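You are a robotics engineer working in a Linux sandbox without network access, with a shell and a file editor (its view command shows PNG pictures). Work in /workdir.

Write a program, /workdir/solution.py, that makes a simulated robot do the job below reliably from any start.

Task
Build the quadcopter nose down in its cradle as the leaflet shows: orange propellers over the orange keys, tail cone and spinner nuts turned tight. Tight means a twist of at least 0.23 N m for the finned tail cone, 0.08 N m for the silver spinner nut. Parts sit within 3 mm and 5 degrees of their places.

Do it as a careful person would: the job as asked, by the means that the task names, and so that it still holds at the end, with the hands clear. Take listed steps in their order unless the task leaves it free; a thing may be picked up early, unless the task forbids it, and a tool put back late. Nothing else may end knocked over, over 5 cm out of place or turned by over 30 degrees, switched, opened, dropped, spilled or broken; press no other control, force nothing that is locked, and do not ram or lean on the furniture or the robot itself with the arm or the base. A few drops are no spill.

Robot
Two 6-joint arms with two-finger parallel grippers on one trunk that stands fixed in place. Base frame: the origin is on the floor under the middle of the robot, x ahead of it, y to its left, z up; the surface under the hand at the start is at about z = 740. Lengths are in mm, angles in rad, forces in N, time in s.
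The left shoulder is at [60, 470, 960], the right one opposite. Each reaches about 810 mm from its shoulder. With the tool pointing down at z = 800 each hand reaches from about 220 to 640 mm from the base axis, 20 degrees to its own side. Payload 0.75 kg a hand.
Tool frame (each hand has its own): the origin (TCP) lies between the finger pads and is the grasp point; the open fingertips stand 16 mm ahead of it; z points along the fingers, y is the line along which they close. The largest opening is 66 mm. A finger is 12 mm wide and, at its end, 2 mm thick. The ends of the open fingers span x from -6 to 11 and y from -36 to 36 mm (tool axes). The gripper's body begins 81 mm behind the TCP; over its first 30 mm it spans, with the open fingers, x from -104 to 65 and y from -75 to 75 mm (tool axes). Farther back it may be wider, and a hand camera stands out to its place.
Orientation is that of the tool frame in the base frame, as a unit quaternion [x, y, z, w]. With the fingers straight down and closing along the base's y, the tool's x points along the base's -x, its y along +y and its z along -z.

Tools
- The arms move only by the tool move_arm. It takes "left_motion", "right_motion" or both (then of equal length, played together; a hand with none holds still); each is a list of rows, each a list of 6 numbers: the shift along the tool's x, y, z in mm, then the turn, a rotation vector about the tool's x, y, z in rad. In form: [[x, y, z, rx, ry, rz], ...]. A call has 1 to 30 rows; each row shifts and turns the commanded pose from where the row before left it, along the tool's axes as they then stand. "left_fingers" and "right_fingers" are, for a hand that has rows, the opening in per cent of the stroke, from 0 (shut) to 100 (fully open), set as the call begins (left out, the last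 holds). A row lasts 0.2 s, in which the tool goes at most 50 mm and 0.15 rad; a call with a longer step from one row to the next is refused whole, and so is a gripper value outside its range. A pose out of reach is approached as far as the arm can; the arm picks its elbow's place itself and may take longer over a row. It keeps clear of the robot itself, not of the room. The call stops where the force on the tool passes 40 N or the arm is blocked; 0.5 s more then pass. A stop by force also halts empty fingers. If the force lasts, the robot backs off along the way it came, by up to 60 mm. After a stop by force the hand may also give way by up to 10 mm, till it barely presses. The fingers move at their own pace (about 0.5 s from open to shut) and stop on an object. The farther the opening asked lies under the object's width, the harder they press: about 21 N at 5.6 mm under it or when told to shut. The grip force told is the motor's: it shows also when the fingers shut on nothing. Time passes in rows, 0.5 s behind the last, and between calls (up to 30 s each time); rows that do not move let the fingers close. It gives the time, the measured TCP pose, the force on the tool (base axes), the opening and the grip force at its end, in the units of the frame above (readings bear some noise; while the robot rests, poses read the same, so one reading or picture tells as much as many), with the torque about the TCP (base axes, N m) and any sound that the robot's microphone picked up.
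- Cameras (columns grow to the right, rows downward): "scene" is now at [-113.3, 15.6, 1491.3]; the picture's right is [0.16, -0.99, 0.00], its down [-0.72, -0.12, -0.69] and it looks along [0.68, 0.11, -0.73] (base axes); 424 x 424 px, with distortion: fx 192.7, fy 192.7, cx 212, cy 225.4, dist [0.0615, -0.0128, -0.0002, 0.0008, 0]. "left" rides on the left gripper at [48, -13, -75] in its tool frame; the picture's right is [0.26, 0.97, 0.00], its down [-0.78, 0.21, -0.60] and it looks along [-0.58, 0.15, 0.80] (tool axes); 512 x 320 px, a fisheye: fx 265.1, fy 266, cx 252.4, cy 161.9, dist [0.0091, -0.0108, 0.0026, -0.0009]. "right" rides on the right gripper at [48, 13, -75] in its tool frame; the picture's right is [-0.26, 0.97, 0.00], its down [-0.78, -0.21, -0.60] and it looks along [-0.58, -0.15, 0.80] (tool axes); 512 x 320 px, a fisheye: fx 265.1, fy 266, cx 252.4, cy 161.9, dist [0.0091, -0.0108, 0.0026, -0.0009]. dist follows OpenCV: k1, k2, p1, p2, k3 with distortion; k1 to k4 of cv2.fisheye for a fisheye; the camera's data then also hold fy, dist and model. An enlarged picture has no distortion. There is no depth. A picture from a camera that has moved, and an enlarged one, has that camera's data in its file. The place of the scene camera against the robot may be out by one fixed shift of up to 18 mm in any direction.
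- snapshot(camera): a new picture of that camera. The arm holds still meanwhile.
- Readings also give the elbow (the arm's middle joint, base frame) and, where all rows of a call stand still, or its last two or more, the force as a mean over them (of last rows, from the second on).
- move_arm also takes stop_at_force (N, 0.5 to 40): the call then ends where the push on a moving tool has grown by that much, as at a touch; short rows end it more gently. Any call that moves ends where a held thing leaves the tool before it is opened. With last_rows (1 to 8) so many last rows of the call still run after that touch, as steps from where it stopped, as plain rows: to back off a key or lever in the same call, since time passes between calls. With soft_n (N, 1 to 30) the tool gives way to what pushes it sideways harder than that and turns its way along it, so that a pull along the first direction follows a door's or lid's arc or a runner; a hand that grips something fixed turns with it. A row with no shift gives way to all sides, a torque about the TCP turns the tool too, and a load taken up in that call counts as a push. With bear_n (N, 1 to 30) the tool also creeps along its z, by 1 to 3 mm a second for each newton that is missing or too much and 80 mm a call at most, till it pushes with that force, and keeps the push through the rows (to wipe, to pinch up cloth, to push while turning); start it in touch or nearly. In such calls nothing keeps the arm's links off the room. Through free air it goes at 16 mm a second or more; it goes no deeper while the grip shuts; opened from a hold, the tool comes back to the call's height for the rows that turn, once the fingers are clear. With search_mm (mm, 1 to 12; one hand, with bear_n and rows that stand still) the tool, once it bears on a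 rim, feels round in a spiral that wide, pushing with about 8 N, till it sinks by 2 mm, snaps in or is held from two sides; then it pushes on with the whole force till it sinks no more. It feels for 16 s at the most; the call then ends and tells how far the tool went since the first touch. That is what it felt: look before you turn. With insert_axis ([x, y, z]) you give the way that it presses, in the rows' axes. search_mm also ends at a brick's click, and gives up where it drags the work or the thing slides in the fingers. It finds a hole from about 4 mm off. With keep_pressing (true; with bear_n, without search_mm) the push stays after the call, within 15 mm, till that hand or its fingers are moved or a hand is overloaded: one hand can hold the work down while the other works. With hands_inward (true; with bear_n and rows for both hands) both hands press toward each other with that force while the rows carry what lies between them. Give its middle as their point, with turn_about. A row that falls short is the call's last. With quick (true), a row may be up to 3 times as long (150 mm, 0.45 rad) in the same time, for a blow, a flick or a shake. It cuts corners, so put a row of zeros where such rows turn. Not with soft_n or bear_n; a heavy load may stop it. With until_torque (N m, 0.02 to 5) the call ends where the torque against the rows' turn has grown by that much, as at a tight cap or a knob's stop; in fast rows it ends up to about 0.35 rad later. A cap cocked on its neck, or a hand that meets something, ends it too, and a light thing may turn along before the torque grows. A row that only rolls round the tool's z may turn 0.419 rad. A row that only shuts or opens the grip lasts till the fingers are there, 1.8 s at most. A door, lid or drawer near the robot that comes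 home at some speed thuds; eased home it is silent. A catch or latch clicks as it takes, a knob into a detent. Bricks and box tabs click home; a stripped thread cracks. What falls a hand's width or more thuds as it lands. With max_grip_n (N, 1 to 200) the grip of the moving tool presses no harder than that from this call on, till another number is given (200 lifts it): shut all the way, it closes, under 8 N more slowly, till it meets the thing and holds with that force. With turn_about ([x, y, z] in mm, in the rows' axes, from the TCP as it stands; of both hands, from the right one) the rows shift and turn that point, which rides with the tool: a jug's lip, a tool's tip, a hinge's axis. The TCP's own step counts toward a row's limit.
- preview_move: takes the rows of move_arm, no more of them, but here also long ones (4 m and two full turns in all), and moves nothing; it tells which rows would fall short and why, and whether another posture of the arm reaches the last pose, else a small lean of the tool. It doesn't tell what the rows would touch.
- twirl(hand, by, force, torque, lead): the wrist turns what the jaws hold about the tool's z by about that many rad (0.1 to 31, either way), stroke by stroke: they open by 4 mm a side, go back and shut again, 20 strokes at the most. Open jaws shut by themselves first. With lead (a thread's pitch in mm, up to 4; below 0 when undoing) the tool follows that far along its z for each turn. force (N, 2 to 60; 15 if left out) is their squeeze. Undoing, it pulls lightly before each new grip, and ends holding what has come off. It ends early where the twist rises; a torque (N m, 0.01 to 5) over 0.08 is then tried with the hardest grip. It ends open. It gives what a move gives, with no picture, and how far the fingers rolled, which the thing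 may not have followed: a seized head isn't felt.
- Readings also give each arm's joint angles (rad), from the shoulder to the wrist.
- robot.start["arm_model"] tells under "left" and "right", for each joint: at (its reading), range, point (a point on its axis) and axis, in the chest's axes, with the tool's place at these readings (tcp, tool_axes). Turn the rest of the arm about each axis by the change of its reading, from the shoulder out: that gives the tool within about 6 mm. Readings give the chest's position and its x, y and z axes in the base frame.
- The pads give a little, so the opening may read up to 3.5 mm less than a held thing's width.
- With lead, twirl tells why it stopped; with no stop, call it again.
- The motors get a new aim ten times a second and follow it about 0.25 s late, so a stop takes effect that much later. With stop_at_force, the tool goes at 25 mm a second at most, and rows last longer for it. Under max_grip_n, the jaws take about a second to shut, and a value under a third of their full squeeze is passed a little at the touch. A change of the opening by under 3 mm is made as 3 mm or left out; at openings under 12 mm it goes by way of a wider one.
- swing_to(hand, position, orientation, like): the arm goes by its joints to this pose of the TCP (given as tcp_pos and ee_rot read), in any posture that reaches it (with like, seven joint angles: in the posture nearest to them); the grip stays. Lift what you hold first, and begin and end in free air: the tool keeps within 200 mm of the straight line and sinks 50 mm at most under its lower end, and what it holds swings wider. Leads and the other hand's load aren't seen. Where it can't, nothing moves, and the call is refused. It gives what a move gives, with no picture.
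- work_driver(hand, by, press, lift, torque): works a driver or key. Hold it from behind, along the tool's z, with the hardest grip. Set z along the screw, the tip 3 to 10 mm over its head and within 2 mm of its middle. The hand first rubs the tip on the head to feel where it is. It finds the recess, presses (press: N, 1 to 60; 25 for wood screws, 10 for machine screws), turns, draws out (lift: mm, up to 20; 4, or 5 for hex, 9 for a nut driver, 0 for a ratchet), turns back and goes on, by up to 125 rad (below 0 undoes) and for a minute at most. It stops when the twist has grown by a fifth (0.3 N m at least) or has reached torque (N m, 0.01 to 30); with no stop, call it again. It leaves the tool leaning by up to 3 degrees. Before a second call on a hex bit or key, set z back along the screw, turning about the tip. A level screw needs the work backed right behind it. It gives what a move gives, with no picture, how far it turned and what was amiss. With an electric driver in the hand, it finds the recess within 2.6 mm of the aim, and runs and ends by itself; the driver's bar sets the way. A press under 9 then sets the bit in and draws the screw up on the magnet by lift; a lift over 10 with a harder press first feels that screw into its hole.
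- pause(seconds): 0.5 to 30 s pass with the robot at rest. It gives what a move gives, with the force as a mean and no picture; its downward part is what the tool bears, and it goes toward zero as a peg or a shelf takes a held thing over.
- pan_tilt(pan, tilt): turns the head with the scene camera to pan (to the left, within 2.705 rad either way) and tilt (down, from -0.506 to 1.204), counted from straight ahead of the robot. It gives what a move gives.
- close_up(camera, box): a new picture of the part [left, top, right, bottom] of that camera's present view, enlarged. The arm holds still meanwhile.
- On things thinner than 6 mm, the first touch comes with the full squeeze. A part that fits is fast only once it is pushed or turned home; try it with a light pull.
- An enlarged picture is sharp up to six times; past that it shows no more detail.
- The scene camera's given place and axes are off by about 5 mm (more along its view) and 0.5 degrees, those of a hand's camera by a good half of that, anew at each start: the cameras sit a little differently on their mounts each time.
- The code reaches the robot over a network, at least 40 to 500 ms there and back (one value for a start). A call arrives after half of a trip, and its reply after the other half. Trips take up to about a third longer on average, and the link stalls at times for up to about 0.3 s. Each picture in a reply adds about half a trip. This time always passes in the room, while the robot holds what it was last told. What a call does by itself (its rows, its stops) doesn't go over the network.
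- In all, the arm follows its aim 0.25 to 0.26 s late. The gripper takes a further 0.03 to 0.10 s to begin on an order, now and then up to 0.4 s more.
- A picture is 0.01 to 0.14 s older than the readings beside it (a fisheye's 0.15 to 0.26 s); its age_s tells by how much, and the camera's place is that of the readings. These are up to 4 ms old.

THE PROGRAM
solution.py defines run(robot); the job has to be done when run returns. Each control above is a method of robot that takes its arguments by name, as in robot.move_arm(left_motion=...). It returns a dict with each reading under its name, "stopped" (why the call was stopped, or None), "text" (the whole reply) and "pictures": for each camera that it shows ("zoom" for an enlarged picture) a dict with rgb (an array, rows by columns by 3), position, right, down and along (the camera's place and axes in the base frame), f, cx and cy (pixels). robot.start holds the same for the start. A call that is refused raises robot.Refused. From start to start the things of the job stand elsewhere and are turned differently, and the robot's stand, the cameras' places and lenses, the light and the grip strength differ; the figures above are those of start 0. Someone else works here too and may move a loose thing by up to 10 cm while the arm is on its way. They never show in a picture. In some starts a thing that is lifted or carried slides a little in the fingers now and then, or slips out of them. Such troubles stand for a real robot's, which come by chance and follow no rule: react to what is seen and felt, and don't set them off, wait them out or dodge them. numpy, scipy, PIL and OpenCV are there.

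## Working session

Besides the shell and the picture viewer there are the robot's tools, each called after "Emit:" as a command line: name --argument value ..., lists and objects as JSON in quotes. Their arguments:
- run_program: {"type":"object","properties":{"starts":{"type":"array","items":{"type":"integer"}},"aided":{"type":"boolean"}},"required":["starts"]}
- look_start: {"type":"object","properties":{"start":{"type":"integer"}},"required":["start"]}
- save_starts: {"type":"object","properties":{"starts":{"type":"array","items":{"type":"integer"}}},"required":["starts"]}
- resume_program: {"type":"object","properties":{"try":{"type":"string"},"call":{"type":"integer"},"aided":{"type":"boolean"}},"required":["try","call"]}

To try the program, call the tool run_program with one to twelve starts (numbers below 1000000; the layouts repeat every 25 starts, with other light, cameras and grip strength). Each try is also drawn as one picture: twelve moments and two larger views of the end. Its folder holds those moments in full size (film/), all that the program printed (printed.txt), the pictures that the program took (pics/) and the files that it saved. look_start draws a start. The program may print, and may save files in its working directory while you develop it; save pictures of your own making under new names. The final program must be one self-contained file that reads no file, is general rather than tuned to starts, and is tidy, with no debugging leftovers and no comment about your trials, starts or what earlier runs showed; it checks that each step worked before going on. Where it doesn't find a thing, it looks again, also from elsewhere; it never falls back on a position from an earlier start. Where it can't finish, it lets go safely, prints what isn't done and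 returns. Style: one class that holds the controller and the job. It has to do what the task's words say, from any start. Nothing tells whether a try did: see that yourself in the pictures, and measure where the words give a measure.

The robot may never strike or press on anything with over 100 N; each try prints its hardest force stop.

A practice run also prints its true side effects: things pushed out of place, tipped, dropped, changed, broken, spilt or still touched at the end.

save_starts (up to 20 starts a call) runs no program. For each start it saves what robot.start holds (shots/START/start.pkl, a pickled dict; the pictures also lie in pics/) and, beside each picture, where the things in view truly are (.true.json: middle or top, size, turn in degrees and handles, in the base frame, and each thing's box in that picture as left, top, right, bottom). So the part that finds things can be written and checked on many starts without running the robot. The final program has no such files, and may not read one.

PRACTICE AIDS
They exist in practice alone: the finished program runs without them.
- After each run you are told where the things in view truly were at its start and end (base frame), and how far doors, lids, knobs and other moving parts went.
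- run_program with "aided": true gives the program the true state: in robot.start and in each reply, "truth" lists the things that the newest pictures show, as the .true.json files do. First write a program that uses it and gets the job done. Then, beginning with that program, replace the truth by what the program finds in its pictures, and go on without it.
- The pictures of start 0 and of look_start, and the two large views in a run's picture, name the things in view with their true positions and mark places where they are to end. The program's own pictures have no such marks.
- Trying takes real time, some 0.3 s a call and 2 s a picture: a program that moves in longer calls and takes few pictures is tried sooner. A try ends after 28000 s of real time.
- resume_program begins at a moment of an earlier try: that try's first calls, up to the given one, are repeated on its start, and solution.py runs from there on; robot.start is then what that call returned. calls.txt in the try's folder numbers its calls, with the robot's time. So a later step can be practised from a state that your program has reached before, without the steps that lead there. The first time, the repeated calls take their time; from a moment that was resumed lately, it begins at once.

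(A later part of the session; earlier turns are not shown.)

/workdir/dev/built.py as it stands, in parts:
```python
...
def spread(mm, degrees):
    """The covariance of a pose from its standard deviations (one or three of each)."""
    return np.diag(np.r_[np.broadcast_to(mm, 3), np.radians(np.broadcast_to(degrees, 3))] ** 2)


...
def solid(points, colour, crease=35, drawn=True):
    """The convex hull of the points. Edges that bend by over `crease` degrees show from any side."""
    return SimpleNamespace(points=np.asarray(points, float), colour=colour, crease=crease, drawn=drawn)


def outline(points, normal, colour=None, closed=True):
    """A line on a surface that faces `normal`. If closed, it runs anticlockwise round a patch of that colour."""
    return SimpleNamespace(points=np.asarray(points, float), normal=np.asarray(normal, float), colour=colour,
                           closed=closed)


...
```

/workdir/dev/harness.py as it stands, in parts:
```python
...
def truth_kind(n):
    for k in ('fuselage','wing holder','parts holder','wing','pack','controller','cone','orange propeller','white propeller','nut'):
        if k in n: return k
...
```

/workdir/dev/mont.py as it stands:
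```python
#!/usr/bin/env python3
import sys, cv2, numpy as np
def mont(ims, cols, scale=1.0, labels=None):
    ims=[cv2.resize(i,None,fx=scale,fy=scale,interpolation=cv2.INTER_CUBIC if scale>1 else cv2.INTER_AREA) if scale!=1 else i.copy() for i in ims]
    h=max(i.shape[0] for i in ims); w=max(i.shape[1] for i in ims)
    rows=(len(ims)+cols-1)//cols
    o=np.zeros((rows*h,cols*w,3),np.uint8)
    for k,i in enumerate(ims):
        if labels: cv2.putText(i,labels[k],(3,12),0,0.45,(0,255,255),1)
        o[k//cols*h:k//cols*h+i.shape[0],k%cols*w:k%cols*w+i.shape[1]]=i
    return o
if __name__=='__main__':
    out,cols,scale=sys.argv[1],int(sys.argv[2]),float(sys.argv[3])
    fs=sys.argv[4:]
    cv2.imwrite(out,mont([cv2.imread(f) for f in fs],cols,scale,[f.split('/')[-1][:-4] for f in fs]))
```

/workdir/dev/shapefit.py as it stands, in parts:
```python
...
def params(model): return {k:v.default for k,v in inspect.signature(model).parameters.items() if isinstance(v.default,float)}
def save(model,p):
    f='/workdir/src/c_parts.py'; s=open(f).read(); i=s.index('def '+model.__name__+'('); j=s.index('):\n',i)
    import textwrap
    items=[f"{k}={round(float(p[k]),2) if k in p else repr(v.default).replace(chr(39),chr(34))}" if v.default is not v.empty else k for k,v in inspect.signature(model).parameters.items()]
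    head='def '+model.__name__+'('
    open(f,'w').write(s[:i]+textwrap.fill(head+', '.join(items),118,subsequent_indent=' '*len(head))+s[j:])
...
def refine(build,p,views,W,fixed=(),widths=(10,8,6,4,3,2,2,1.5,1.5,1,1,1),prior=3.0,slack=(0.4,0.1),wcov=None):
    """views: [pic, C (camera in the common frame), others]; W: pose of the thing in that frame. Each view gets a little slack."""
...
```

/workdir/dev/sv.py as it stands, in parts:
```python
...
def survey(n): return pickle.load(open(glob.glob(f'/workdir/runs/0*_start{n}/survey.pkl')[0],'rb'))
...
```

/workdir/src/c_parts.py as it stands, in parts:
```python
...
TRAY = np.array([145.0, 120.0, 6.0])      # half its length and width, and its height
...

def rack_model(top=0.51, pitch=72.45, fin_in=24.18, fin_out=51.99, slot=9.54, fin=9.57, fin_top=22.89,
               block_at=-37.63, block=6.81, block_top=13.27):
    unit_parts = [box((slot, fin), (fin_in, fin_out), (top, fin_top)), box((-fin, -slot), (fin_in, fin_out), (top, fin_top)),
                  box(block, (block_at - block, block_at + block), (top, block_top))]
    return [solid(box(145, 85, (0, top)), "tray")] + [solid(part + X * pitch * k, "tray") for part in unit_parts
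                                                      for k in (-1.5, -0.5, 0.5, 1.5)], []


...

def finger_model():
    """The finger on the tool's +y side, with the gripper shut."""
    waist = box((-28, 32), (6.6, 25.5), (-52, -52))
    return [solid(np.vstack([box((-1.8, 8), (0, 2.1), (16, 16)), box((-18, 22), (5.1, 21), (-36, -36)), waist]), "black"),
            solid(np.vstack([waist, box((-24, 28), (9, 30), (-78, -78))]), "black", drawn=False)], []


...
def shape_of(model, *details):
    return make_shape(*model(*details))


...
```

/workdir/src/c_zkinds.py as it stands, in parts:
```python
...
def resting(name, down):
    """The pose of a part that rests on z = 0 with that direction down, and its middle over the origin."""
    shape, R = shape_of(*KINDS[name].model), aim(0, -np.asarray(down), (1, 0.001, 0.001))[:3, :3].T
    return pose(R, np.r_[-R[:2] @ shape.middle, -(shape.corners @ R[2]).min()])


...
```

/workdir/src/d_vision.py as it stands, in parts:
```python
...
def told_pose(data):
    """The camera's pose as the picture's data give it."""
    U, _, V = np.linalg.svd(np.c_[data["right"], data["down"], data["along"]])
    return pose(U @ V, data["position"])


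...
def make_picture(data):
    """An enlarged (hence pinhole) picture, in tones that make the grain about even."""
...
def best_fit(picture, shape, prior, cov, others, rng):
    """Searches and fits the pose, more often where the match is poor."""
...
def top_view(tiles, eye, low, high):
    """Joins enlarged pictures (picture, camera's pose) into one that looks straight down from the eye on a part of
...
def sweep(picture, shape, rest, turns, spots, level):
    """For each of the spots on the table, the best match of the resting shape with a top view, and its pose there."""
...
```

```bash
cd /workdir; cat src/h_plan.py src/i_handle.py src/j_build.py src/k_screw.py
```

```text
    # ---- planning grasps

    @staticmethod
    def pivoting(kind, grasps, poses):
        """A cost for the torque about the closing line that the part's weight has at these poses of it."""
        lever = np.cross(grasps[..., :3, 1], KINDS[kind].weight - apply(grasps, (PAD_X, 0, 10)))
        return np.abs((lever * poses[..., 2, :3]).sum(-1)) / 25

    def hold_costs(self, arm, thing, T, grasps, widths, rise, obstacles, enough=7):
        """What it costs to close or open these grasps on the part at T, to back off and to lift it by `rise`."""
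        tools = T @ grasps
        stations = inverse(arm.hand, np.array([tools, tools @ shift(0, 0, -20), tools @ shift(0, 0, -45),
                                               shift(0, 0, rise) @ tools]))
        strains = self.strain(arm, stations)
        cost = 0.6 * strains[0] + 0.4 * strains.max(0) + self.pivoting(thing.kind, grasps, T) + 0.6 * (1 + tools[:, 2, 2])
        cost[np.abs(stations - stations[0]).max((0, 2)) > 1.2] = np.inf
        for width, (q, needed) in itertools.product(np.unique(widths), zip(stations, (0.5, 3, 6, 4))):
            i = np.flatnonzero(np.isfinite(cost) & (widths == width))
            if len(i):
                spare = self.clearance(arm, q[i], obstacles, enough, min(width + SPARE, STROKE))
                cost[i] += np.where(spare > needed, 1.5 * (1 - spare / enough) ** 2, np.inf)
        return cost

    def options(self, arm, thing, poses, rise=LIFT, ghosts=()):
        """The costs (poses, turns, grasps of a sector) of holding the part at each of the poses."""
        grasps = grasps_of(thing.kind)
        each = np.broadcast_arrays(poses[:, None, None], grasps.poses, grasps.widths[:, None, None])
        T, G, widths = (a.reshape(-1, 4, 4) for a in each)
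        costs = self.hold_costs(arm, thing, T, G, widths[:, 0, 0], rise, self.obstacles(arm, [thing], False, ghosts))
        return costs.reshape(each[0].shape[:3])

    def pick_costs(self, thing, ghosts=()):
        """The costs (arms, turns, grasps of a sector) of picking the part up."""
        return np.array([self.options(arm, thing, self.where(thing)[None], ghosts=ghosts)[0]
                         for arm in self.arms]) + grasps_of(thing.kind).costs

    def seat_costs(self, thing, seat):
        """The costs (arms, grasps of a sector) of fitting the part."""
        part = KINDS[thing.kind]
        poses = self.seat_pose(seat, part.drop) @ pose(rz(np.arange(part.spins // len(part.turns)) * 2 * np.pi / part.spins))
        costs = np.array([self.options(arm, thing, poses, part.stroke - part.drop + part.hover).min((0, 1))
                          for arm in self.arms])
        return np.where(grasps_of(thing.kind).costs < LOOSE, costs, np.inf)

    def free_places(self, thing, count):
        """Poses in which the part would rest on the table or the tray, apart from all else and mostly between the arms."""
        spots = np.c_[self.rng.uniform(245, 560, 1500), self.rng.normal(0, 190, 1500), np.full(1500, TABLE)]
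        reach, tray = np.linalg.norm(thing.shape.corners - thing.shape.middle, axis=1).max(), self.named("tray")[0]
        inside = (TRAY[:2] - np.abs(apply(inv(self.where(tray)), spots)[:, :2])).min(1)
        spots[inside > 0, 2] += TRAY[2]
        around = self.obstacles(self.arms[0], [thing, self.arms[1].held], False)[:, 0]
        around = around[around[:, 2] > TABLE + TRAY[2] + 1]
        apart = cdist(spots[:, :2], around[:, :2]).min(1)
        spots = spots[(np.abs(inside) > reach + 6) & (apart > reach + 22) & (np.abs(spots[:, 1]) < 480)][:count]
        return (pose(rz(self.rng.uniform(0, 2 * np.pi, len(spots))), spots) @ resting(thing.kind, KINDS[thing.kind].rests[0]))

    def relay(self, thing, final, ghosts=()):
        """Places to put the part down in between, what the rest of the way costs from each, and what it costs from
        each grasp of each arm, given the `final` costs of these."""
        grasps = grasps_of(thing.kind)
        places = self.free_places(thing, np.clip(20000 // grasps.poses[..., 0, 0].size, 25, 150))
        holds = np.array([self.options(arm, thing, places, ghosts=ghosts).min(1) for arm in self.arms])
        costs = np.inf
        for _ in range(2):
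            onward = (holds + (np.minimum(final, costs) + grasps.costs)[:, None]).min((0, 2), initial=np.inf) + 2
            costs = (holds + onward[:, None]).min(1, initial=np.inf)
        return SimpleNamespace(places=places, onward=onward, costs=costs)

    def best_place(self, arm, relay):
        """The cost and the pose of the best of the relay's places for the part, as the hand holds it."""
        thing = arm.held
        poses = (relay.places[:, None] @ KINDS[thing.kind].turns).reshape(-1, 4, 4)
        costs = self.hold_costs(arm, thing, poses, inv(thing.pose), np.full(len(poses), round(arm.grip_width)), LIFT,
                                self.obstacles(arm, other_arm=False)) + np.repeat(relay.onward, len(KINDS[thing.kind].turns))
        return (costs.min(), poses[costs.argmin()]) if len(poses) else (np.inf, None)

    def exchange(self, giver, thing, first, width, costs):
        """The best handover from the grasp `first` to a grasp of the other hand, given those grasps' costs.

        Gives its cost, the two arms' postures, and the new grasp's turn and number."""
        taker, grasps = self.other(giver), grasps_of(thing.kind)
        best = SimpleNamespace(cost=np.inf)
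        turns, numbers = np.indices(grasps.poses.shape[:2]).reshape(2, -1)
        cost = costs[numbers] + grasps.costs[numbers] + 1.5 * (1 + grasps.poses[turns, numbers, :3, 2] @ first[:3, 2])
        i = np.argsort(cost + self.rng.uniform(0, 0.7, len(cost)))[:min(np.isfinite(cost).sum(), 250)]
        hand = gather([(shape, first @ shift(0, 0, -back)) for back in (0, 25)
                       for shape in (fingers_shape(round(width)), fingers_shape(round(min(width + SPARE, STROKE))),
                                     shape_of(palm_model, SIDE[giver.hand]))])
        for back, w in itertools.product((0, 25), np.unique(grasps.widths)):
            j = i[grasps.widths[numbers[i]] == w]
            poses = grasps.poses[turns[j], numbers[j]] @ shift(0, 0, -back)
            spare = np.min([room(fingers_shape(round(opening)), poses, hand, 12) for opening in (w, min(w + SPARE, STROKE))]
                           + [room(shape_of(palm_model, SIDE[taker.hand]), poses, hand, 22) - 10], axis=0)
            cost[j] += np.where(spare > 4.5, (1 - spare / 12) ** 2, np.inf)
        i = i[np.argsort(cost[i])[:min(np.isfinite(cost[i]).sum(), 30)]]
        if not len(i):
            return best
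        places = pose(Rotation.random(2500, self.rng).as_matrix(),
                      self.rng.uniform((300, -130, 1000), (480, 130, 1130), (2500, 3))) @ pose(p=-thing.shape.middle)

        def costs_at(arm, grasp):
            q = inverse(arm.hand, np.array([places @ grasp, places @ grasp @ shift(0, 0, -45)]))
            return q[0], np.where(np.abs(q[0] - q[1]).max(-1) < 0.7,
                                  self.strain(arm, q).max(0) + self.pivoting(thing.kind, grasp, places), np.inf)

        q1, cost1 = costs_at(giver, first)
        places, q1, cost1 = (a[np.isfinite(cost1)] for a in (places, q1, cost1))
        q2, cost2 = map(np.array, zip(*(costs_at(taker, grasps.poses[turns[k], numbers[k]]) for k in i)))
        total = cost[i, None] + cost1 + cost2
        for k, p in zip(*np.unravel_index(np.argsort(total, axis=None)[:min(np.isfinite(total).sum(), 15)], total.shape)):
            around = self.obstacles(giver, [thing], other_arm=False)
            if (self.clearance(giver, q1[p][None], around, 25, STROKE, (thing.shape, inv(first))) >= 25
                    and self.clearance(taker, q2[k, p][None], around, 25, STROKE) >= 25
                    and self.clearance(taker, q2[k, p][None], gather(self.bodies(giver, q1[p])[2:]), 20, STROKE) >= 20
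                    and self.clearance(giver, q1[p][None], gather(self.bodies(taker, q2[k, p])[2:]), 20, STROKE) >= 20):
                return SimpleNamespace(cost=total[k, p], posture=q1[p], turn=turns[i[k]], number=numbers[i[k]])
        return best

    # ---- handling

    def reach(self, arm, T, opening=None):
        """Travels to a pose of the tool; the other arm makes way if need be."""
        goal, other = inverse(arm.hand, T), self.other(arm)
        body = gather(self.bodies(other))
        if other.held is None and self.clearance(arm, goal[None], body, 30, STROKE, self.load(arm), floor=0) < 30:
            self.park(other)
        if not self.travel(arm, goal, opening):
            if other.held is None:
                self.park(other)
            if not self.travel(arm, goal, opening):
                raise Setback(f"the {arm.hand} arm finds no way")

    def grip(self, arm, thing, turn, number):
        """Closes in on the part under the eye of the hand's camera, and shuts the fingers on it."""
        grasps = grasps_of(thing.kind)
        grasp, width = grasps.poses[turn, number], grasps.widths[number]
        point = np.array([PAD_X, 0, FINGERTIP - grasps.depths[number]])
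        planned = self.where(thing) @ grasp
        self.reach(arm, planned @ shift(0, 0, -45), min(width + SPARE, STROKE))
        for back in (16, 0):
            if self.look(arm.camera, thing, slack=spread(4, 6)) is False and back:
                raise Setback(f"the {thing.kind} is not where it was")
            if stride(gap(planned, self.where(thing) @ grasp) * (1, 1, 1, 0.2, 0.2, 0.2)) > 8:
                raise Setback(f"the {thing.kind} has moved")
            self.slide(arm, self.where(thing) @ grasp @ shift(0, 0, -back))
        self.settle(arm, self.where(thing) @ grasp, point, 1.0, tries=3)
        self.set_fingers(arm, 0)
        self.say('grip', thing.kind, 'width', width, arm.opening, gap(self.where(thing) @ grasp, self.where(arm)) * (1, 1, 1, 57, 57, 57))  # DEV
        if not -5.5 < arm.opening - width < 4:
            self.set_fingers(arm, min(width + SPARE, STROKE))
            raise Setback(f"the fingers missed the {thing.kind}")
        arm.contact, arm.loose = apply(grasp, point), grasps.costs[number] >= LOOSE

    def take_along(self, arm, thing):
        """From now on the part rides with the hand, the point where it is gripped midway between the fingers."""
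        self.attach(thing, arm)
        arm.held, arm.grip_width, contact = thing, arm.opening, arm.contact
        A = adjoint(pose(thing.pose[:3, :3].T, contact))
        self.loosen(thing, A @ spread((0.7, 2, 0.7), (2, 3, 2)) @ A.T)
        across = thing.pose[1, :3]
        J = np.r_[across, np.cross(contact, across)] / 0.3
        self.absorb(arm, thing, thing.pose, np.outer(J, J), -J * apply(thing.pose, contact)[1] / 0.3)

    def let_go(self, arm, slack=spread(1, 2)):
        """Opens the fingers; the part stays where it is, give or take `slack`."""
        thing = arm.held
        self.set_fingers(arm, min(arm.grip_width + SPARE, STROKE))
        self.attach(thing, None)
        self.loosen(thing, slack)
        arm.held = None

    def back_off(self, arm, by=45):
        self.slide(arm, self.where(arm) @ shift(0, 0, -by), 12)

    def pick(self, arm, thing, turn, number):
        self.inspect(thing, [arm], within=1.0, slack=spread(4, 6))
        self.grip(arm, thing, turn, number)
        self.take_along(arm, thing)
        self.slide(arm, shift(0, 0, LIFT) @ self.where(arm), 10)
        self.look(arm.camera, thing, slack=self.slip(arm))

    def put_down(self, arm, place):
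        thing = arm.held
        self.reach(arm, shift(0, 0, LIFT) @ place @ inv(thing.pose))
        self.look(arm.camera, thing, slack=self.slip(arm))
        self.slide(arm, shift(0, 0, 6) @ place @ inv(thing.pose), 6)
        for _ in range(5):
            height = np.subtract(*(apply(T, thing.shape.corners)[:, 2].min() for T in (self.where(thing), place)))
            if height > 0.6:
                self.nudge(arm, -max(0.7 * height, 2) * Z)
        self.let_go(arm)
        self.back_off(arm)
        self.look(arm.camera, thing, slack=spread(4, 6))

    @staticmethod
    def slip(arm):
        """How the held part may have slid and swivelled in the fingers."""
        A = adjoint(pose(arm.held.pose[:3, :3].T, arm.contact))
        return A @ spread((3, 0.5, 3), (3, 10, 3)) @ A.T

    def hand_over(self, giver, plan):
        taker, thing = self.other(giver), giver.held
        self.reach(giver, forward(giver.hand, plan.posture))
        self.inspect(thing, [taker], taker, 1.0, slack=self.slip(giver))
        self.grip(taker, thing, plan.turn, plan.number)
        self.take_along(taker, thing)
        self.set_fingers(giver, min(giver.grip_width + SPARE, STROKE))
        giver.held = None
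        self.back_off(giver)
        for arm in self.arms:
            self.look(arm.camera, thing, slack=self.slip(taker))

    def holder(self, thing):
        return next((arm for arm in self.arms if arm.held is thing), None)

    def pick_for(self, thing, final, relay):
        """Picks the part up with the grasp from which the whole way to its seat costs least."""
        grasps, picks = grasps_of(thing.kind), self.pick_costs(thing)
        picks += self.rng.uniform(0, 0.2 + self.setbacks, picks.shape)
        if not np.isfinite(picks).any():
            raise Setback(f"no hand gets at the {thing.kind}")
        totals = picks + final[:, None]
        for side, arm in enumerate(self.arms):
            order = np.argsort(picks[side].min(0))
            for number in order[:9:2] if totals.min() > picks[side].min() + final[1 - side].min() + 3 else ():
                turn = picks[side, :, number].argmin()
                if np.isfinite(picks[side, turn, number]):
                    swap = self.exchange(arm, thing, grasps.poses[turn, number], grasps.widths[number], final[1 - side])
                    totals[side, turn, number] = min(totals[side, turn, number], picks[side, turn, number] + swap.cost + 2)
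        if totals.min() > picks.min() + final.min() + 8:
            totals = np.minimum(totals, picks + np.minimum(relay().costs, 50)[:, None])
        self.say('pick_for', thing.kind, picks.min((1, 2)), final.min(1), totals.min((1, 2)))  # DEV
        side, turn, number = np.unravel_index(totals.argmin(), totals.shape)
        self.pick(self.arms[side], thing, turn, number)

    def fetch(self, thing, seat):
        """Gets the part into a hand that can fit it as it holds it; by way of the other hand or the table, if need be.

        Gives the arm, and the seat turned the way round that suits it."""
        final = self.seat_costs(thing, seat)
        if not np.isfinite(final).any():
            raise Setback(f"no hand reaches the seat of the {thing.kind}")
        relay = functools.cache(lambda: self.relay(thing, final))
        for _ in range(8):
            if self.holder(thing) is None:
                self.pick_for(thing, final, relay)
            arm = self.holder(thing)
            cost, turned_seat = self.best_spin(arm, seat)
            self.say('fetch', arm.hand, cost, arm.loose)  # DEV
            if cost < final.min() + 5 and not arm.loose:
                return arm, turned_seat
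            onward = final[self.arms.index(self.other(arm))]
            swap = self.exchange(arm, thing, inv(thing.pose), arm.grip_width, onward)
            cost, place = self.best_place(arm, relay()) if swap.cost > final.min() + 8 else (np.inf, None)
            self.say('  swap', swap.cost, 'relay', cost)  # DEV
            if cost < swap.cost:
                self.put_down(arm, place)
                continue
            if np.isinf(swap.cost):
                swap = self.exchange(arm, thing, inv(thing.pose), arm.grip_width, self.rng.uniform(0, 3, len(onward)))
            if np.isinf(swap.cost):
                break
            self.hand_over(arm, swap)
        raise Setback(f"no way is found to hold the {thing.kind} for its seat")

    # ---- putting parts in place

    def seat_pose(self, seat, height=0.0):
        return self.where(seat.base) @ seat.pose @ shift(0, 0, height)

    def standing(self, thing, seat):
        """Where the part's leading point is against its place in the seat, and by how much the part leans."""
        D, lead = inv(self.seat_pose(seat)) @ self.where(thing), KINDS[thing.kind].lead
        return apply(D, lead) - lead, np.arccos(min(D[2, 2], 1))

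    def tell(self, tag, thing, seat, arm):  # DEV
        D = inv(self.seat_pose(seat)) @ self.where(thing)  # DEV
        self.say(tag, thing.kind, self.standing(thing, seat)[0], 'rot', 57.3 * rlog(D[:3, :3] @ rz(-np.round(np.arctan2(D[1, 0], D[0, 0]) / (np.pi / 2)) * np.pi / 2)), self.last[arm.hand + '_ft_force'], arm.opening)  # DEV

    def best_spin(self, arm, seat):
        """The cost and the seat, turned the way round that suits the hand best as it holds the part."""
        thing, part = arm.held, KINDS[arm.held.kind]
        spins = pose(rz(np.arange(part.spins) * 2 * np.pi / part.spins))
        cost = self.hold_costs(arm, thing, self.seat_pose(seat, part.drop), spins @ inv(thing.pose),
                               np.full(part.spins, round(arm.grip_width)), part.stroke - part.drop + part.hover,
                               self.obstacles(arm, other_arm=False))
        return cost.min(), SimpleNamespace(base=seat.base, pose=seat.pose @ spins[cost.argmin()])

    def tool_for(self, arm, seat, height):
        return self.seat_pose(seat, height) @ inv(arm.held.pose)

    def glance(self, thing, base, slack=None):
        """Looks at both from where the cameras are. Tells whether any of them found the first."""
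        return any([self.look(camera, thing, base, slack=slack) for camera in (*(arm.camera for arm in self.arms), self.scene)])

    def line_up(self, arm, seat):
        """Brings the held part above its seat, and the other hand's camera to watch."""
        thing, part = arm.held, KINDS[arm.held.kind]
        self.reach(arm, self.tool_for(arm, seat, part.stroke + part.hover))
        for camera in (arm.camera, self.scene):
            self.look(camera, thing, seat.base, slack=self.slip(arm))
        self.inspect(thing, [self.other(arm)], seat.base, 0.3, part.lead, self.slip(arm))

    def land(self, arm, seat, aside):
        """Comes down to just above the seat's mouth, anew till the part stops in line with it, but for `aside`."""
        thing, part = arm.held, KINDS[arm.held.kind]
        for attempt in range(4):
            self.slide(arm, self.tool_for(arm, seat, part.stroke + 12), 5)
            if attempt == 0:
                self.glance(thing, seat.base)
            self.slide(arm, self.seat_pose(seat) @ shift(*aside, part.stroke + 5) @ inv(thing.pose), 2.5)
            self.tell('   land', thing, seat, arm)  # DEV
            if np.linalg.norm(self.standing(thing, seat)[0][:2] - aside) < 0.6 + 0.1 * attempt:
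                break

    def lower(self, arm, seat, goal, pace=3.0, patience=6.5):
        """Lowers the held part to a height above its seat, unless it lags behind the aim by `patience`."""
        height, lag = self.standing(arm.held, seat)[0][2], 0
        while height > goal + 1 and lag < patience:
            by = np.clip(height - goal, 2, pace)
            self.nudge(arm, -by * self.seat_pose(seat)[:3, 2], 1 + int(by / 2.5))
            before, height = height, self.standing(arm.held, seat)[0][2]
            lag = max(0, 0.9 * lag + by - (before - height))
            self.tell(f'   lower {lag:.1f}', arm.held, seat, arm)  # DEV
        return lag < patience

    def shaken(self, thing):
        """A part of the craft, and those that bear it, may have moved within their play."""
        while thing is not None:
            self.loosen(thing, getattr(KINDS[thing.kind], "play", 0))
            thing = thing.parent

    def touched(self, arm, seat):
        """Looks where the part and its seat are now, for both give way at a touch."""
        self.shaken(seat.base)
        return self.glance(arm.held, seat.base, self.slip(arm))

    def enter(self, arm, seat):
        """Pecks at the seat's mouth till the part is seen to be in it."""
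        thing, part = arm.held, KINDS[arm.held.kind]
        for attempt in range(12):
            self.land(arm, seat, self.rng.normal(size=2) * min(0.2 * attempt, 0.7))
            self.lower(arm, seat, part.stroke - 6)
            seen = self.touched(arm, seat)
            self.tell('peck', thing, seat, arm)  # DEV
            offset = self.standing(thing, seat)[0]
            if seen and offset[2] < part.stroke - 2.5 and np.hypot(*offset[:2]) < 2.5:
                return
            self.nudge(arm, 18 * Z, 4)
            self.touched(arm, seat)
        raise Setback(f"the {thing.kind} does not go in")
    # ---- turning

    def best_arc(self, thing, T, but):
        """The hand, the grasp and the range of headings that turn the part at T best in one stroke, and a heading in
        that range at which the hand can come and go."""
        part, best, pace = KINDS[thing.kind], SimpleNamespace(worth=0), np.radians(2.5)
        opening, runs = min(part.width + 7, STROKE), (np.arange(144)[:, None] + np.arange(64)) % 144
        for arm in self.arms:
            obstacles = self.obstacles(arm, [thing, *but], other_arm=False)
            for grasp, share in part.twists:
                q, backed = inverse(arm.hand, T @ pose(rz(pace * np.arange(144))) @ grasp @ pose(p=[[0 * Z], [-28 * Z]]))
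                ease = (np.isfinite(self.strain(arm, q)) * (np.abs(q - np.roll(q, 1, 0)).max(1) < 0.2) * share
                        * np.interp(q[:, 2] - arm.errors[2], (LOWEST[2], 0.65), (0.3, 1)))
                if (np.minimum.accumulate(ease[runs], 1) * np.arange(64)).max() <= best.worth:
                    continue
                ease[ease > 0] *= np.interp(self.clearance(arm, q[ease > 0], obstacles, 8, opening),
                                            (0.3, 0.5, 2.5, 8), (0, 0.12, 0.35, 1))
                i, gates = (ease > 0) & np.isfinite(self.strain(arm, backed)), np.full(144, -np.inf)
                spare = self.clearance(arm, backed[i], obstacles, 14, opening)
                gates[i] = np.where(spare > 1, spare - 3 * self.strain(arm, backed[i]), -np.inf)
                worth = np.minimum.accumulate(ease[runs], 1) * np.arange(64) * np.isfinite(np.maximum.accumulate(gates[runs], 1))
                first, length = np.unravel_index(worth.argmax(), worth.shape)
                if worth.max() > best.worth:
                    best = SimpleNamespace(worth=worth.max(), arm=arm, grasp=grasp, opening=opening, end=pace * first,
                                           start=pace * (first + length),
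                                           gate=pace * (first + gates[runs[first, :length + 1]].argmax()))
        return best

    def swing(self, arc, T, start, end, wait=0, pace=0.12, **options):
        """Swings the hand round the axis of T from one heading to another, after `wait` rows for the fingers."""
        headings = start + (end - start) * np.r_[np.zeros(wait), eased(abs(end - start) / pace)]
        return self.follow(arc.arm, inverse(arc.arm.hand, T @ pose(rz(headings)) @ arc.grasp @ inv(arc.arm.pose)), **options)
```

```bash
cd /workdir; cat dev/harness.py dev/core.py dev/fits.py dev/sv.py dev/t18.py dev/shapefit.py solution.py
```

```text
from core import *
import pickle,os,time,sys,traceback,copy
np.set_printoptions(precision=2,suppress=True,linewidth=200)
def truth_kind(n):
    for k in ('fuselage','wing holder','parts holder','wing','pack','controller','cone','orange propeller','white propeller','nut'):
        if k in n: return k
def truth_pose(t,kind):
    sh=shape_of(*KINDS[kind].model); R=rz(np.radians(t['yaw']))
    if kind=='fuselage' and t['tilt']>170: R=R@rx(np.pi)
    if kind=='wing': R=R@(ry(np.radians(t['tilt'])) if t['tilt']<30 else rx(np.radians(t['tilt'])))
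    return pose(R,np.array(t['centre'])-R@sh.middle)
def draw(pic,fit,expected=None,shape=None,label=''):
    im=(255*(pic.rgb[...,::-1]/255.)**0.7).astype(np.uint8)
    if fit is not None:
        for (u,v),k in zip(project(pic,apply(fit.pose,fit.edges.points))+.5,fit.fits): im[max(int(v),0):int(v)+2,max(int(u),0):int(u)+2]=(0,255,0) if k>0.35 else (0,0,255)
    cv2.putText(im,label,(3,28),0,0.55,(0,255,255),1); return im
class Dev(Builder):
    verbose=1; setbacks=0
    def __init__(s,robot):
        s.log=[]; s.moves=[]; s.n=0; s.calls=0; s.tag=''; s.now=0; os.makedirs('fits',exist_ok=True); super().__init__(robot)
    def say(s,*a): print(f'[{s.now:.0f}s cpu{time.process_time():.0f} c{s.calls}]',*a,flush=True)
    def call(s,name,**k):
        r=super().call(name,**k); s.calls+=1; s.now=r['time']; s.last=r
        odd=[l for l in r['text'].split('\n') if l and not l.startswith(('time:','left_','right_','chest','head pan','left joints allow','right joints allow'))]
        if odd and getattr(s,'texts',1): s.say('   TEXT',' | '.join(odd)[:300])
        return r
    def follow(s,arm,path,*a,**k):
        q0=inverse(arm.hand,arm.read); path=np.array(path); prev=path[-2] if len(path)>1 else s.joints(arm)
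        want=path[-1]-s.error_slopes(arm,path[-1])@arm.errors
        r=super().follow(arm,path,*a,**k)
        s.moves.append(dict(hand=arm.hand,q0=q0,want=want,last=path[-1]-prev,cmd=inverse(arm.hand,arm.command),q=inverse(arm.hand,arm.read),held=arm.held and arm.held.kind,tag=s.tag,rows=len(path)))
        return r
    def enlarge(s,camera,points,**k):
        p=super().enlarge(camera,points,**k)
        if p is not None:
            s.calls+=1
            if getattr(s,'keep',0): s.log.append(dict(tag=s.tag,cam=camera.name,pic=dict(rgb=p.rgb,f=p.f,cx=p.centre[0]+.5,cy=p.centre[1]+.5,position=p.told[:3,3],right=p.told[:3,0],down=p.told[:3,1],along=p.told[:3,2]),
                C=s.where(camera),things=[(t.kind,s.where(t)) for t in s.things],arms={a.hand:(s.joints(a),a.opening,s.where(a)) for a in s.arms}))
        return p
    def seen(s,pic,camera,thing,expected,fit):
        s.n+=1; d=gap(expected,fit.pose); mv=apply(fit.pose,thing.shape.middle)-apply(expected,thing.shape.middle)
        lab=f'{s.n} {camera.name} {thing.kind} q{fit.quality:.2f} n{fit.count} d{np.hypot(*mv[:2]):.1f}/{mv[2]:.1f} r{np.degrees(np.linalg.norm(d[3:])):.1f}'
        cv2.imwrite(f'fits/{s.n}.jpg',draw(pic,fit,label=lab))
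        if s.verbose: s.say('  fit',lab)
    def from_truth(s,truth,kinds=None):
        for t in truth:
            k=truth_kind(t['name'])
            if k in KINDS and (kinds is None or k in kinds): s.add_thing(k,truth_pose(t,k),spread(1.5,3))
    def dump(s): pickle.dump(s.log,open('log.pkl','wb')); pickle.dump(s.moves,open('moves.pkl','wb'))
    def checkpoint(s,name):
        d={k:v for k,v in vars(s).items() if k not in('robot','log','moves','last')}; shapes=[(t,t.shape) for t in s.things]
        for t in s.things: t.shape=None
        pickle.dump(d,open(f'ck_{name}.pkl','wb'))
        for t,sh in shapes: t.shape=sh
        s.say('CHECKPOINT',name,'time',s.now)
    @classmethod
    def resume(cls,robot,path):
        s=cls.__new__(cls); vars(s).update(pickle.load(open(path,'rb'))); s.robot=robot; s.log=[]; s.moves=[]; os.makedirs('fits',exist_ok=True)
        for t in s.things: t.shape=shape_of(*KINDS[t.kind].model)
        return s
def guarded(f):
    def run(robot):
        box=[]
        try: f(robot,box)
        except Exception:
            print(traceback.format_exc()[-900:])
            if box: box[0].checkpoint('fail')
        finally:
            if box: box[0].dump()
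    return run
def start0(robot,box):
    b=Dev.resume(robot,'/workdir/runs/010_start0/ck_cal.pkl'); box.append(b)
    for a in b.arms: a.leads=np.array([-FRICTION,FRICTION])
    for t in b.things:
        if t.kind!='cradle': t.pose=shift(11.5,3.5,.4)@t.pose
    b.add_thing('leaflet',pose(rz(.1),(668,160,740)),spread(1,1))
    return b
import glob as _g, os as _o
def _build():
    return ''.join(open(f).read()+('' if f.split('/')[-1][0] in 'efghijk' else '\n\n') for f in ['/workdir/src/_head.py']+sorted(_g.glob('/workdir/src/[a-z]_*.py')))
_s=_build()
if not _o.path.exists('/workdir/dev/built.py') or open('/workdir/dev/built.py').read()!=_s:
    open(f'/workdir/dev/built.{_o.getpid()}','w').write(_s); _o.replace(f'/workdir/dev/built.{_o.getpid()}','/workdir/dev/built.py')
exec(compile(_s,'/workdir/dev/built.py','exec'),globals())
import sys,glob,cv2
from mont import mont
d=glob.glob(f'/workdir/runs/{int(sys.argv[1].split(":")[0]):03d}_start{(sys.argv[1].split(":")+["*"])[1]}')[0]
ix=[]
for a in sys.argv[4:]:
    p=list(map(int,a.split('-'))); ix+=range(p[0],p[-1]+1)
cv2.imwrite('/workdir/v/a.png',mont([cv2.resize(cv2.imread(f'{d}/fits/{i}.jpg'),(512,512)) for i in ix],int(sys.argv[2]),float(sys.argv[3])))
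from harness import *
from mont import mont
import glob
def survey(n): return pickle.load(open(glob.glob(f'/workdir/runs/0*_start{n}/survey.pkl')[0],'rb'))
def view(n):
    t=survey(n)['tiles']; return top_view([(make_picture(d),told_pose(d)) for d in t],told_pose(t[0])[:3,3],(200,-720),(1050,720))
from sv import *
import shapefit as sf
rng=np.random.default_rng(0)
k=sys.argv[1]; model=KINDS[k].model[0]; sh=shape_of(model); V=[]
for n in range(12):
    t=time.time(); p=view(n); g=np.mgrid[240:820:10,-650:650:10,740:741].reshape(3,-1).T.astype(float)
    if k=='leaflet': g=g[g[:,0]>600]
    sc,P=sweep(p,sh,resting(k,-Z),len(KINDS[k].turns),g,4); best=None
    for i in np.argsort(-sc)[:8]:
        f=best_fit(p,sh,inv(p.told)@P[i],spread((8,8,.1),(.1,.1,4)),[],rng)
        if f and (best is None or f.quality>best.quality): best=f
    W=p.told@best.pose; print(n,round(time.time()-t,1),round(sc.max(),2),round(best.quality,2),W[:3,3],round(np.degrees(np.arctan2(W[1,0],W[0,0]))))
    V.append((p,inv(best.pose),[]))
P=sf.params(model)
W,ims=sf.refine(model,P,V,np.eye(4),widths=(8,6,5,4,3,3,2,2,1.5,1,1,1),slack=((8,8,.3),(.2,.2,3)),wcov=spread(.05,.02),prior=20)
sf.save(model,P)
cv2.imwrite('/workdir/v/a.png',np.vstack([np.hstack([cv2.resize(i[:,:1000],None,fx=.55,fy=.55,interpolation=cv2.INTER_AREA) for i in ims[r:r+3]]) for r in (0,3)]))
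from harness import *
import core,inspect,re
from show import load,bgr,mont
rng=np.random.default_rng(0)
def params(model): return {k:v.default for k,v in inspect.signature(model).parameters.items() if isinstance(v.default,float)}
def save(model,p):
    f='/workdir/src/c_parts.py'; s=open(f).read(); i=s.index('def '+model.__name__+'('); j=s.index('):\n',i)
    import textwrap
    items=[f"{k}={round(float(p[k]),2) if k in p else repr(v.default).replace(chr(39),chr(34))}" if v.default is not v.empty else k for k,v in inspect.signature(model).parameters.items()]
    head='def '+model.__name__+'('
    open(f,'w').write(s[:i]+textwrap.fill(head+', '.join(items),118,subsequent_indent=' '*len(head))+s[j:])
def overlay(pic,shape,T,others=(),scale=1.0):
    im=(255*(pic.rgb[...,::-1]/255.)**0.65).astype(np.uint8)
    im=cv2.resize(im,None,fx=scale,fy=scale,interpolation=cv2.INTER_CUBIC)
    e=visible_edges(pic,shape,T,others,count=500)
    if len(e.index):
        f=match_peaks(*edge_peaks(pic,e,3),np.zeros(len(e.index)),1.2)[1]
        for (u,v),k in zip((e.pixels+.5)*scale,f): im[int(v):int(v)+2,int(u):int(u)+2]=(0,255,0) if k>0.35 else (0,0,255)
    return im
def screens_of(e,skip=None):
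    Ci=inv(e['C']); o=[]
    for i,(k,T) in enumerate(e['things']):
        if i!=skip and k in KINDS: o.append((shape_of(*KINDS[k].model),Ci@T,1.0))
    for h,(q,w,T) in e['arms'].items():
        o.append((fingers_shape(round(max(w,0))),Ci@T,2.0))
        if h!=e['cam']: o.append((shape_of(palm_model,SIDE[h]),Ci@T,3.0))
    return o
def refine(build,p,views,W,fixed=(),widths=(10,8,6,4,3,2,2,1.5,1.5,1,1,1),prior=3.0,slack=(0.4,0.1),wcov=None):
    """views: [pic, C (camera in the common frame), others]; W: pose of the thing in that frame. Each view gets a little slack."""
    keys=[k for k in p if k not in fixed]; n=len(keys)
    sc=np.array([0.05 if k=='twist' else 1 for k in keys]); p0=np.array([p[k] for k in keys],float)
    cor=lambda p:np.vstack([s.points for l in build(**p) for s in l])
    D=[np.zeros(6) for v in views]; Si=np.linalg.inv(spread(*slack)); W0=W.copy(); Wi=np.linalg.inv(spread(5,8) if wcov is None else wcov)
    for w in widths:
        sh=make_shape(*build(**p)); V=cor(p)
        dV=np.array([(cor({**p,k:p[k]+1e-4})-V)/1e-4 for k in keys]).reshape(n,len(V),3)
        H=np.zeros((n+6+6*len(views),)*2); g=np.zeros(len(H)); Q=[]
        for vi,(pic,C,o) in enumerate(views):
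            T=inv(C)@W@step(D[vi]); e=visible_edges(pic,sh,T,o,count=1200)
            own=n+6+6*vi+np.arange(6); ix=np.r_[np.arange(n+6),own]; H[np.ix_(own,own)]+=Si; g[own]-=Si@D[vi]
            if len(e.index)<10: Q.append(0); continue
            Jp=np.einsum('ni,nij->nj',e.normals,pixel_slopes(pic,T,e.points))
            en,s=sh.ends[e.index],sh.share[e.index][None,:,None]
            dP=dV[:,en[:,0]]*(1-s)+dV[:,en[:,1]]*s
            J=np.c_[np.einsum('knj,nj->nk',dP,Jp[:,:3]),Jp,Jp]
            found,fit=match_peaks(*edge_peaks(pic,e,int(2.5*w)+1),np.zeros(len(J)),w)
            wt=fit/w**2*0.5; Q.append(fit.mean())
            H[np.ix_(ix,ix)]+=J.T@(J*wt[:,None]); g[ix]+=J.T@(wt*found)
        H[np.arange(n),np.arange(n)]+=1/(prior*sc)**2+0.3/sc**2; g[:n]+=(p0-[p[k] for k in keys])/(prior*sc)**2
        H[n:n+6,n:n+6]+=Wi; g[n:n+6]+=Wi@gap(W,W0)
        d=np.linalg.solve(H,g)
        for k,x in zip(keys,d): p[k]+=x
        W=W@step(d[n:n+6])
        for vi in range(len(views)): D[vi]+=d[n+6+6*vi:n+12+6*vi]
    sd=np.sqrt(np.diag(np.linalg.inv(H)))[:n]
    print(' '.join(f"{k}={p[k]:.2f}"+('?' if s>0.3 else '') for k,s in zip(keys,sd))); print('Q',np.array(Q),'W',W[:3,3],W[:3,2],'maxD',np.abs(D).max(0)*[1,1,1,57,57,57])
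    sh=make_shape(*build(**p))
    return W,[overlay(pic,sh,inv(C)@W@step(d),o) for (pic,C,o),d in zip(views,D)]
def put(ims,cols,scale=1,labels=None): cv2.imwrite('/workdir/v/a.png',mont([cv2.resize(i,(512,512)) for i in ims],cols,scale,labels))
def views_of(L,tag,xy=None,kind=None):
    E=[e for e in L if e['tag']==tag]; kind=kind or tag
    i=min((i for i,(k,T) in enumerate(E[0]['things']) if k==kind),key=lambda i:0 if xy is None else np.linalg.norm(E[0]['things'][i][1][:2,3]-xy))
    return [(make_picture(e['pic']),e['C'],screens_of(e,i)) for e in E],E[0]['things'][i][1]
def multi_search(sh,V,W,mm=(8,8,3),yaw=3):
    E=[visible_edges(p,sh,inv(C)@W,o,count=150) for p,C,o in V]
    best=np.zeros((1,4)); sd=np.r_[mm,np.radians(yaw)]
    for level,k in ((5,1),(4,.4),(4,.2),(3,.1),(3,.05),(2,.03)):
        U=best[rng.integers(len(best),size=3000)]+rng.normal(size=(3000,4))*sd*k
        Ws=pose(rz(U[:,3])@W[:3,:3],W[:3,3]+U[:,:3])
        sc=sum(edge_score(p,level,project(p,apply(inv(C)@Ws,e.points)),e.bins) for (p,C,o),e in zip(V,E) if len(e.index)>10)
        i=np.argsort(-sc)[:30]; best=U[i]
    print('offset',best[0][:3],np.degrees(best[0][3]).round(1)); return Ws[i[0]]
import sys; sys.path.insert(0,'/workdir/dev')
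from harness import *
@guarded
def run(robot,box):
    b=Dev(robot); L,R=b.arms; out=dict(start=robot.start['pictures'],tiles=[],truth={})
    for a in b.arms: b.anchor(a,True); b.park(a)
    lens=b.scene.lens; P=lens_pixels(lens,apply(inv(b.where(b.scene)),[(x,y,z) for x in (215,800) for y in (-660,0,660) for z in (740,800)]+[(750,0,1020)]))
    low,high=P.min(0).clip(0),P.max(0).clip(0,424); n=np.ceil((high-low)/80).astype(int)
    for u in np.linspace(low[0],high[0]-84,n[0]):
        for v in np.linspace(low[1],high[1]-84,n[1]):
            r=robot.close_up(camera='scene',box=[int(u),int(v),int(u)+84,int(v)+84]); out['tiles'].append(r['pictures']['zoom'])
            for t in r['truth']: out['truth'][t['name'],tuple(t['centre'])]=t
    out['plain']=robot.snapshot(camera='scene')['pictures']['scene']
    pickle.dump(out,open('survey.pkl','wb')); print(low,high,n,len(out['truth']),out['tiles'][0]['rgb'].shape,out['tiles'][0]['f'])
```

```bash
cd /workdir/dev; export OPENBLAS_NUM_THREADS=1; cat > t19.py <<'E'
from sv import *
ims=[]
for n in (0,3,6):
    t=survey(n)['tiles']
    p=top_view([(make_picture(d),told_pose(d)) for d in t],told_pose(t[0])[:3,3],(560,-500),(1500,800))
    ims.append(cv2.resize((255*(p.rgb[...,::-1].clip(0,255)/255.)**.7).astype(np.uint8),None,fx=.5,fy=.5,interpolation=cv2.INTER_AREA))
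    print(n,told_pose(t[0])[:3,3],[ (k[0],v.get('size'),v['centre'],v.get('yaw'),v.get('tilt')) for k,v in survey(n)['truth'].items() if truth_kind(k[0]) in (None,'wing holder','parts holder')])
cv2.imwrite('/workdir/v/a.png',np.hstack(ims))
E
python t19.py
```

```text
0 [-113.3   15.6 1491.3] []
3 [-107.8   -1.3 1498.1] [('wing holder', [170.0, 290.0, 30.0], [479.0, 333.0, 755.0], -87.0, 0)]
6 [-111.9    9.6 1492.2] [('wing holder', [170.0, 290.0, 30.0], [482.0, 351.0, 755.0], -92.0, 0)]
```

View /workdir/v/a.png

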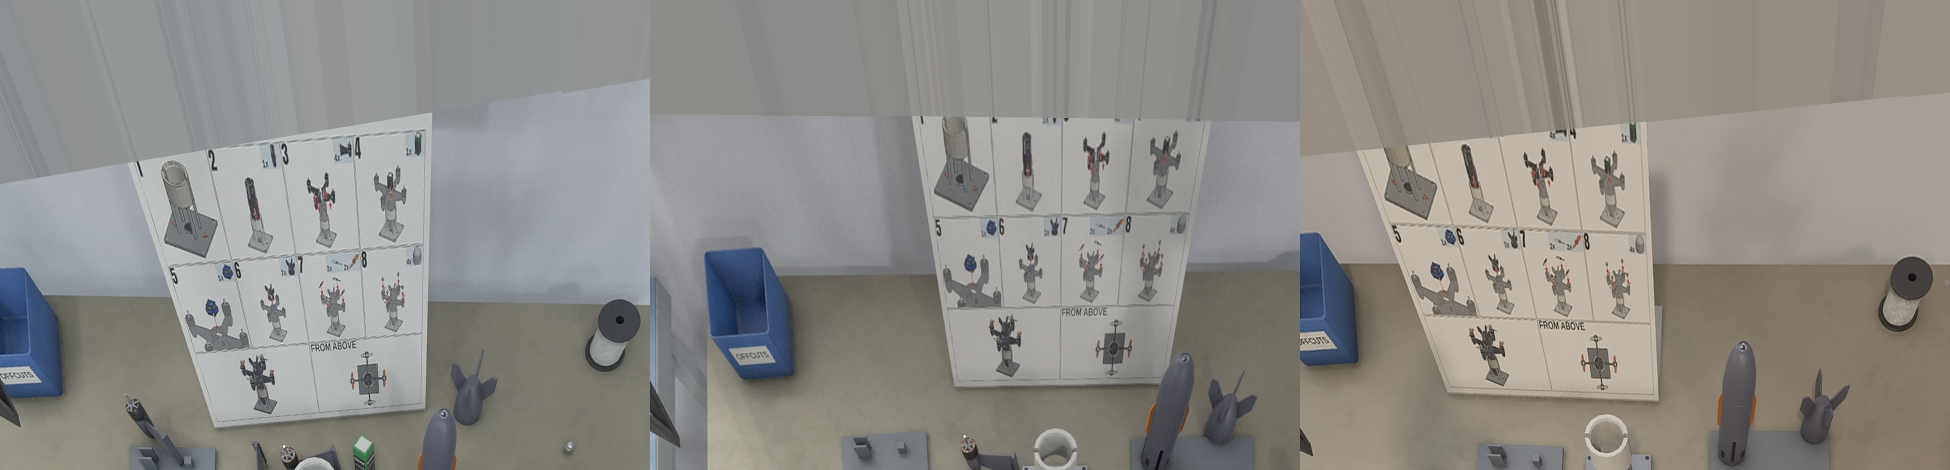

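```bash
cd /workdir/dev; export OPENBLAS_NUM_THREADS=1; python - <<'E'
import re
f='/workdir/src/c_parts.py'; s=open(f).read()
i=s.index('def rack_model'); j=s.index('def finger_model')
s=s[:i]+'''def rack_model(pitch=72.4, fin_in=24.0, fin_out=50.0, slot=6.5, fin=10.0, fin_top=30.0, block_at=-40.0, block=6.8,
               block_top=19.0):
    top = TRAY[2]
    bay = [box((slot, fin), (fin_in, fin_out), (top, fin_top)), box((-fin, -slot), (fin_in, fin_out), (top, fin_top)),
           box(block, (block_at - block, block_at + block), (top, block_top))]
    return [solid(box(145, 85, (0, top)), "tray")] + [solid(part + X * pitch * k, "tray") for part in bay
                                                      for k in (-1.5, -0.5, 0.5, 1.5)], []


def leaflet_model(half=211.0, lean=120.0, top=260.0, first=89.0, second=167.0):
    """From the middle of its lower edge; it leans back along x."""
    def across(z):
        return [(lean * z / top, y, z) for y in (half, -half)]

    board = np.array(across(0) + across(top))
    return ([solid(np.vstack([board, board + 6 * X]), "white"), solid(box((6, 190), half, (0, 6)), None, drawn=False)],
            [outline(across(z), -X, closed=False) for z in (first, second)])


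'''+s[j:]
open(f,'w').write(s)
E
cat > t18.py <<'E'
from sv import *
import shapefit as sf
rng=np.random.default_rng(0)
k=sys.argv[1]; model=KINDS[k].model[0]; sh=shape_of(model); V=[]
for n in range(12):
    t=time.time(); T=survey(n)['tiles']; p=top_view([(make_picture(d),told_pose(d)) for d in T],told_pose(T[0])[:3,3],(200,-720),(1400 if k=='leaflet' else 900,720))
    g=np.mgrid[240:850:10,-650:650:10,740:741].reshape(3,-1).T.astype(float)
    if k=='leaflet': g=g[g[:,0]>700]
    sc,P=sweep(p,sh,resting(k,-Z),len(KINDS[k].turns),g,4); best=None
    if k=='leaflet': sc[P[:,0,0]<0.8]=0
    for i in np.argsort(-sc)[:8]:
        f=best_fit(p,sh,inv(p.told)@P[i],spread((8,8,.1),(.1,.1,4)),[],rng)
        if f and (best is None or f.quality>best.quality): best=f
    W=p.told@best.pose; print(n,round(time.time()-t,1),round(sc.max(),2),round(best.quality,2),W[:3,3],round(np.degrees(np.arctan2(W[1,0],W[0,0]))))
    p.tone=p.tone.astype(np.float16).astype(np.float32); p.maps={}; p.smooth=None
    V.append((p,inv(best.pose),[]))
P=sf.params(model)
W,ims=sf.refine(model,P,V,np.eye(4),widths=(8,6,5,4,3,3,2,2,1.5,1,1,1) if k=='leaflet' else (3,2,2,1.5,1,1,1),slack=((8,8,.3),(.2,.2,3)),wcov=spread(.05,.02),prior=20 if k=='leaflet' else 3)
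if len(sys.argv)>2: sf.save(model,P)
if k=='leaflet': ims=[cv2.resize(i[:800,:1000],None,fx=.6,fy=.6,interpolation=cv2.INTER_AREA) for i in ims]
else: ims=[cv2.resize(i[250:600,150:600],None,fx=1.35,fy=1.35) for i in ims]
cv2.imwrite(f'/workdir/v/{k}.png',np.vstack([np.hstack(ims[r:r+3]) for r in (0,3)]))
E
python t18.py leaflet > /tmp/l.txt 2>&1 & python t18.py rack; wait; cat /tmp/l.txt
```

```text
0 1.8 0.54 0.72 [455.62 454.83 740.  ] -1
1 1.9 0.54 0.67 [410.2  216.63 740.  ] -5
2 1.8 0.55 0.65 [407.21 419.08 740.  ] 9
3 1.6 0.54 0.66 [482.62 321.61 739.89] 4
4 1.7 0.52 0.65 [490.91 323.39 739.92] -1
5 1.9 0.47 0.67 [410.93 254.91 739.97] 0
6 1.7 0.49 0.71 [461.87 363.05 739.91] -2
7 1.9 0.51 0.71 [400.78 284.64 740.02] -14
8 1.6 0.51 0.69 [441.88 441.54 739.99] -5
9 1.7 0.52 0.71 [426.48 452.15 739.96] 5
10 1.8 0.54 0.62 [432.1  579.29 740.  ] 19
11 1.6 0.52 0.71 [424.66 424.32 739.98] 14
pitch=72.33 fin_in=24.06 fin_out=51.65 slot=9.49 fin=9.55 fin_top=28.33 block_at=-37.31 block=6.81 block_top=18.26
Q [0.87 0.7  0.7  0.81 0.82 0.8  0.85 0.85 0.8  0.87 0.59 0.84] W [ 0.   -0.   -0.05] [-0.  0.  1.] maxD [1.2  0.67 0.69 0.54 1.1  0.45]
0 2.3 0.45 0.43 [664.29 161.04 740.03] 5
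1 2.1 0.38 0.45 [692.2  -98.85 739.92] 1
2 2.0 0.36 0.4 [719.91 103.83 739.98] 3
3 1.7 0.35 0.42 [677.22 394.39 740.01] -1
4 1.7 0.5 0.47 [667.47 -11.7  739.97] -3
5 2.2 0.43 0.51 [ 663.15 -112.2   739.99] -1
6 1.6 0.4 0.47 [707.1  292.32 739.97] -2
7 2.1 0.5 0.48 [629.79   2.56 740.03] -2
8 1.7 0.34 0.4 [715.29  45.78 740.01] 7
9 1.7 0.34 0.39 [707.31  93.97 740.01] 6
10 2.0 0.33 0.42 [639.48 279.79 739.95] 4
11 1.4 0.5 0.48 [685.52 191.4  740.03] -4
half=212.13 lean=142.12? top=245.67 first=83.62 second=157.99
Q [0.57 0.58 0.46 0.34 0.55 0.65 0.57 0.7  0.54 0.55 0.47 0.67] W [-0.  0. -0.] [0. 0. 1.] maxD [2.9  2.86 2.13 1.39 0.48 2.05]
```

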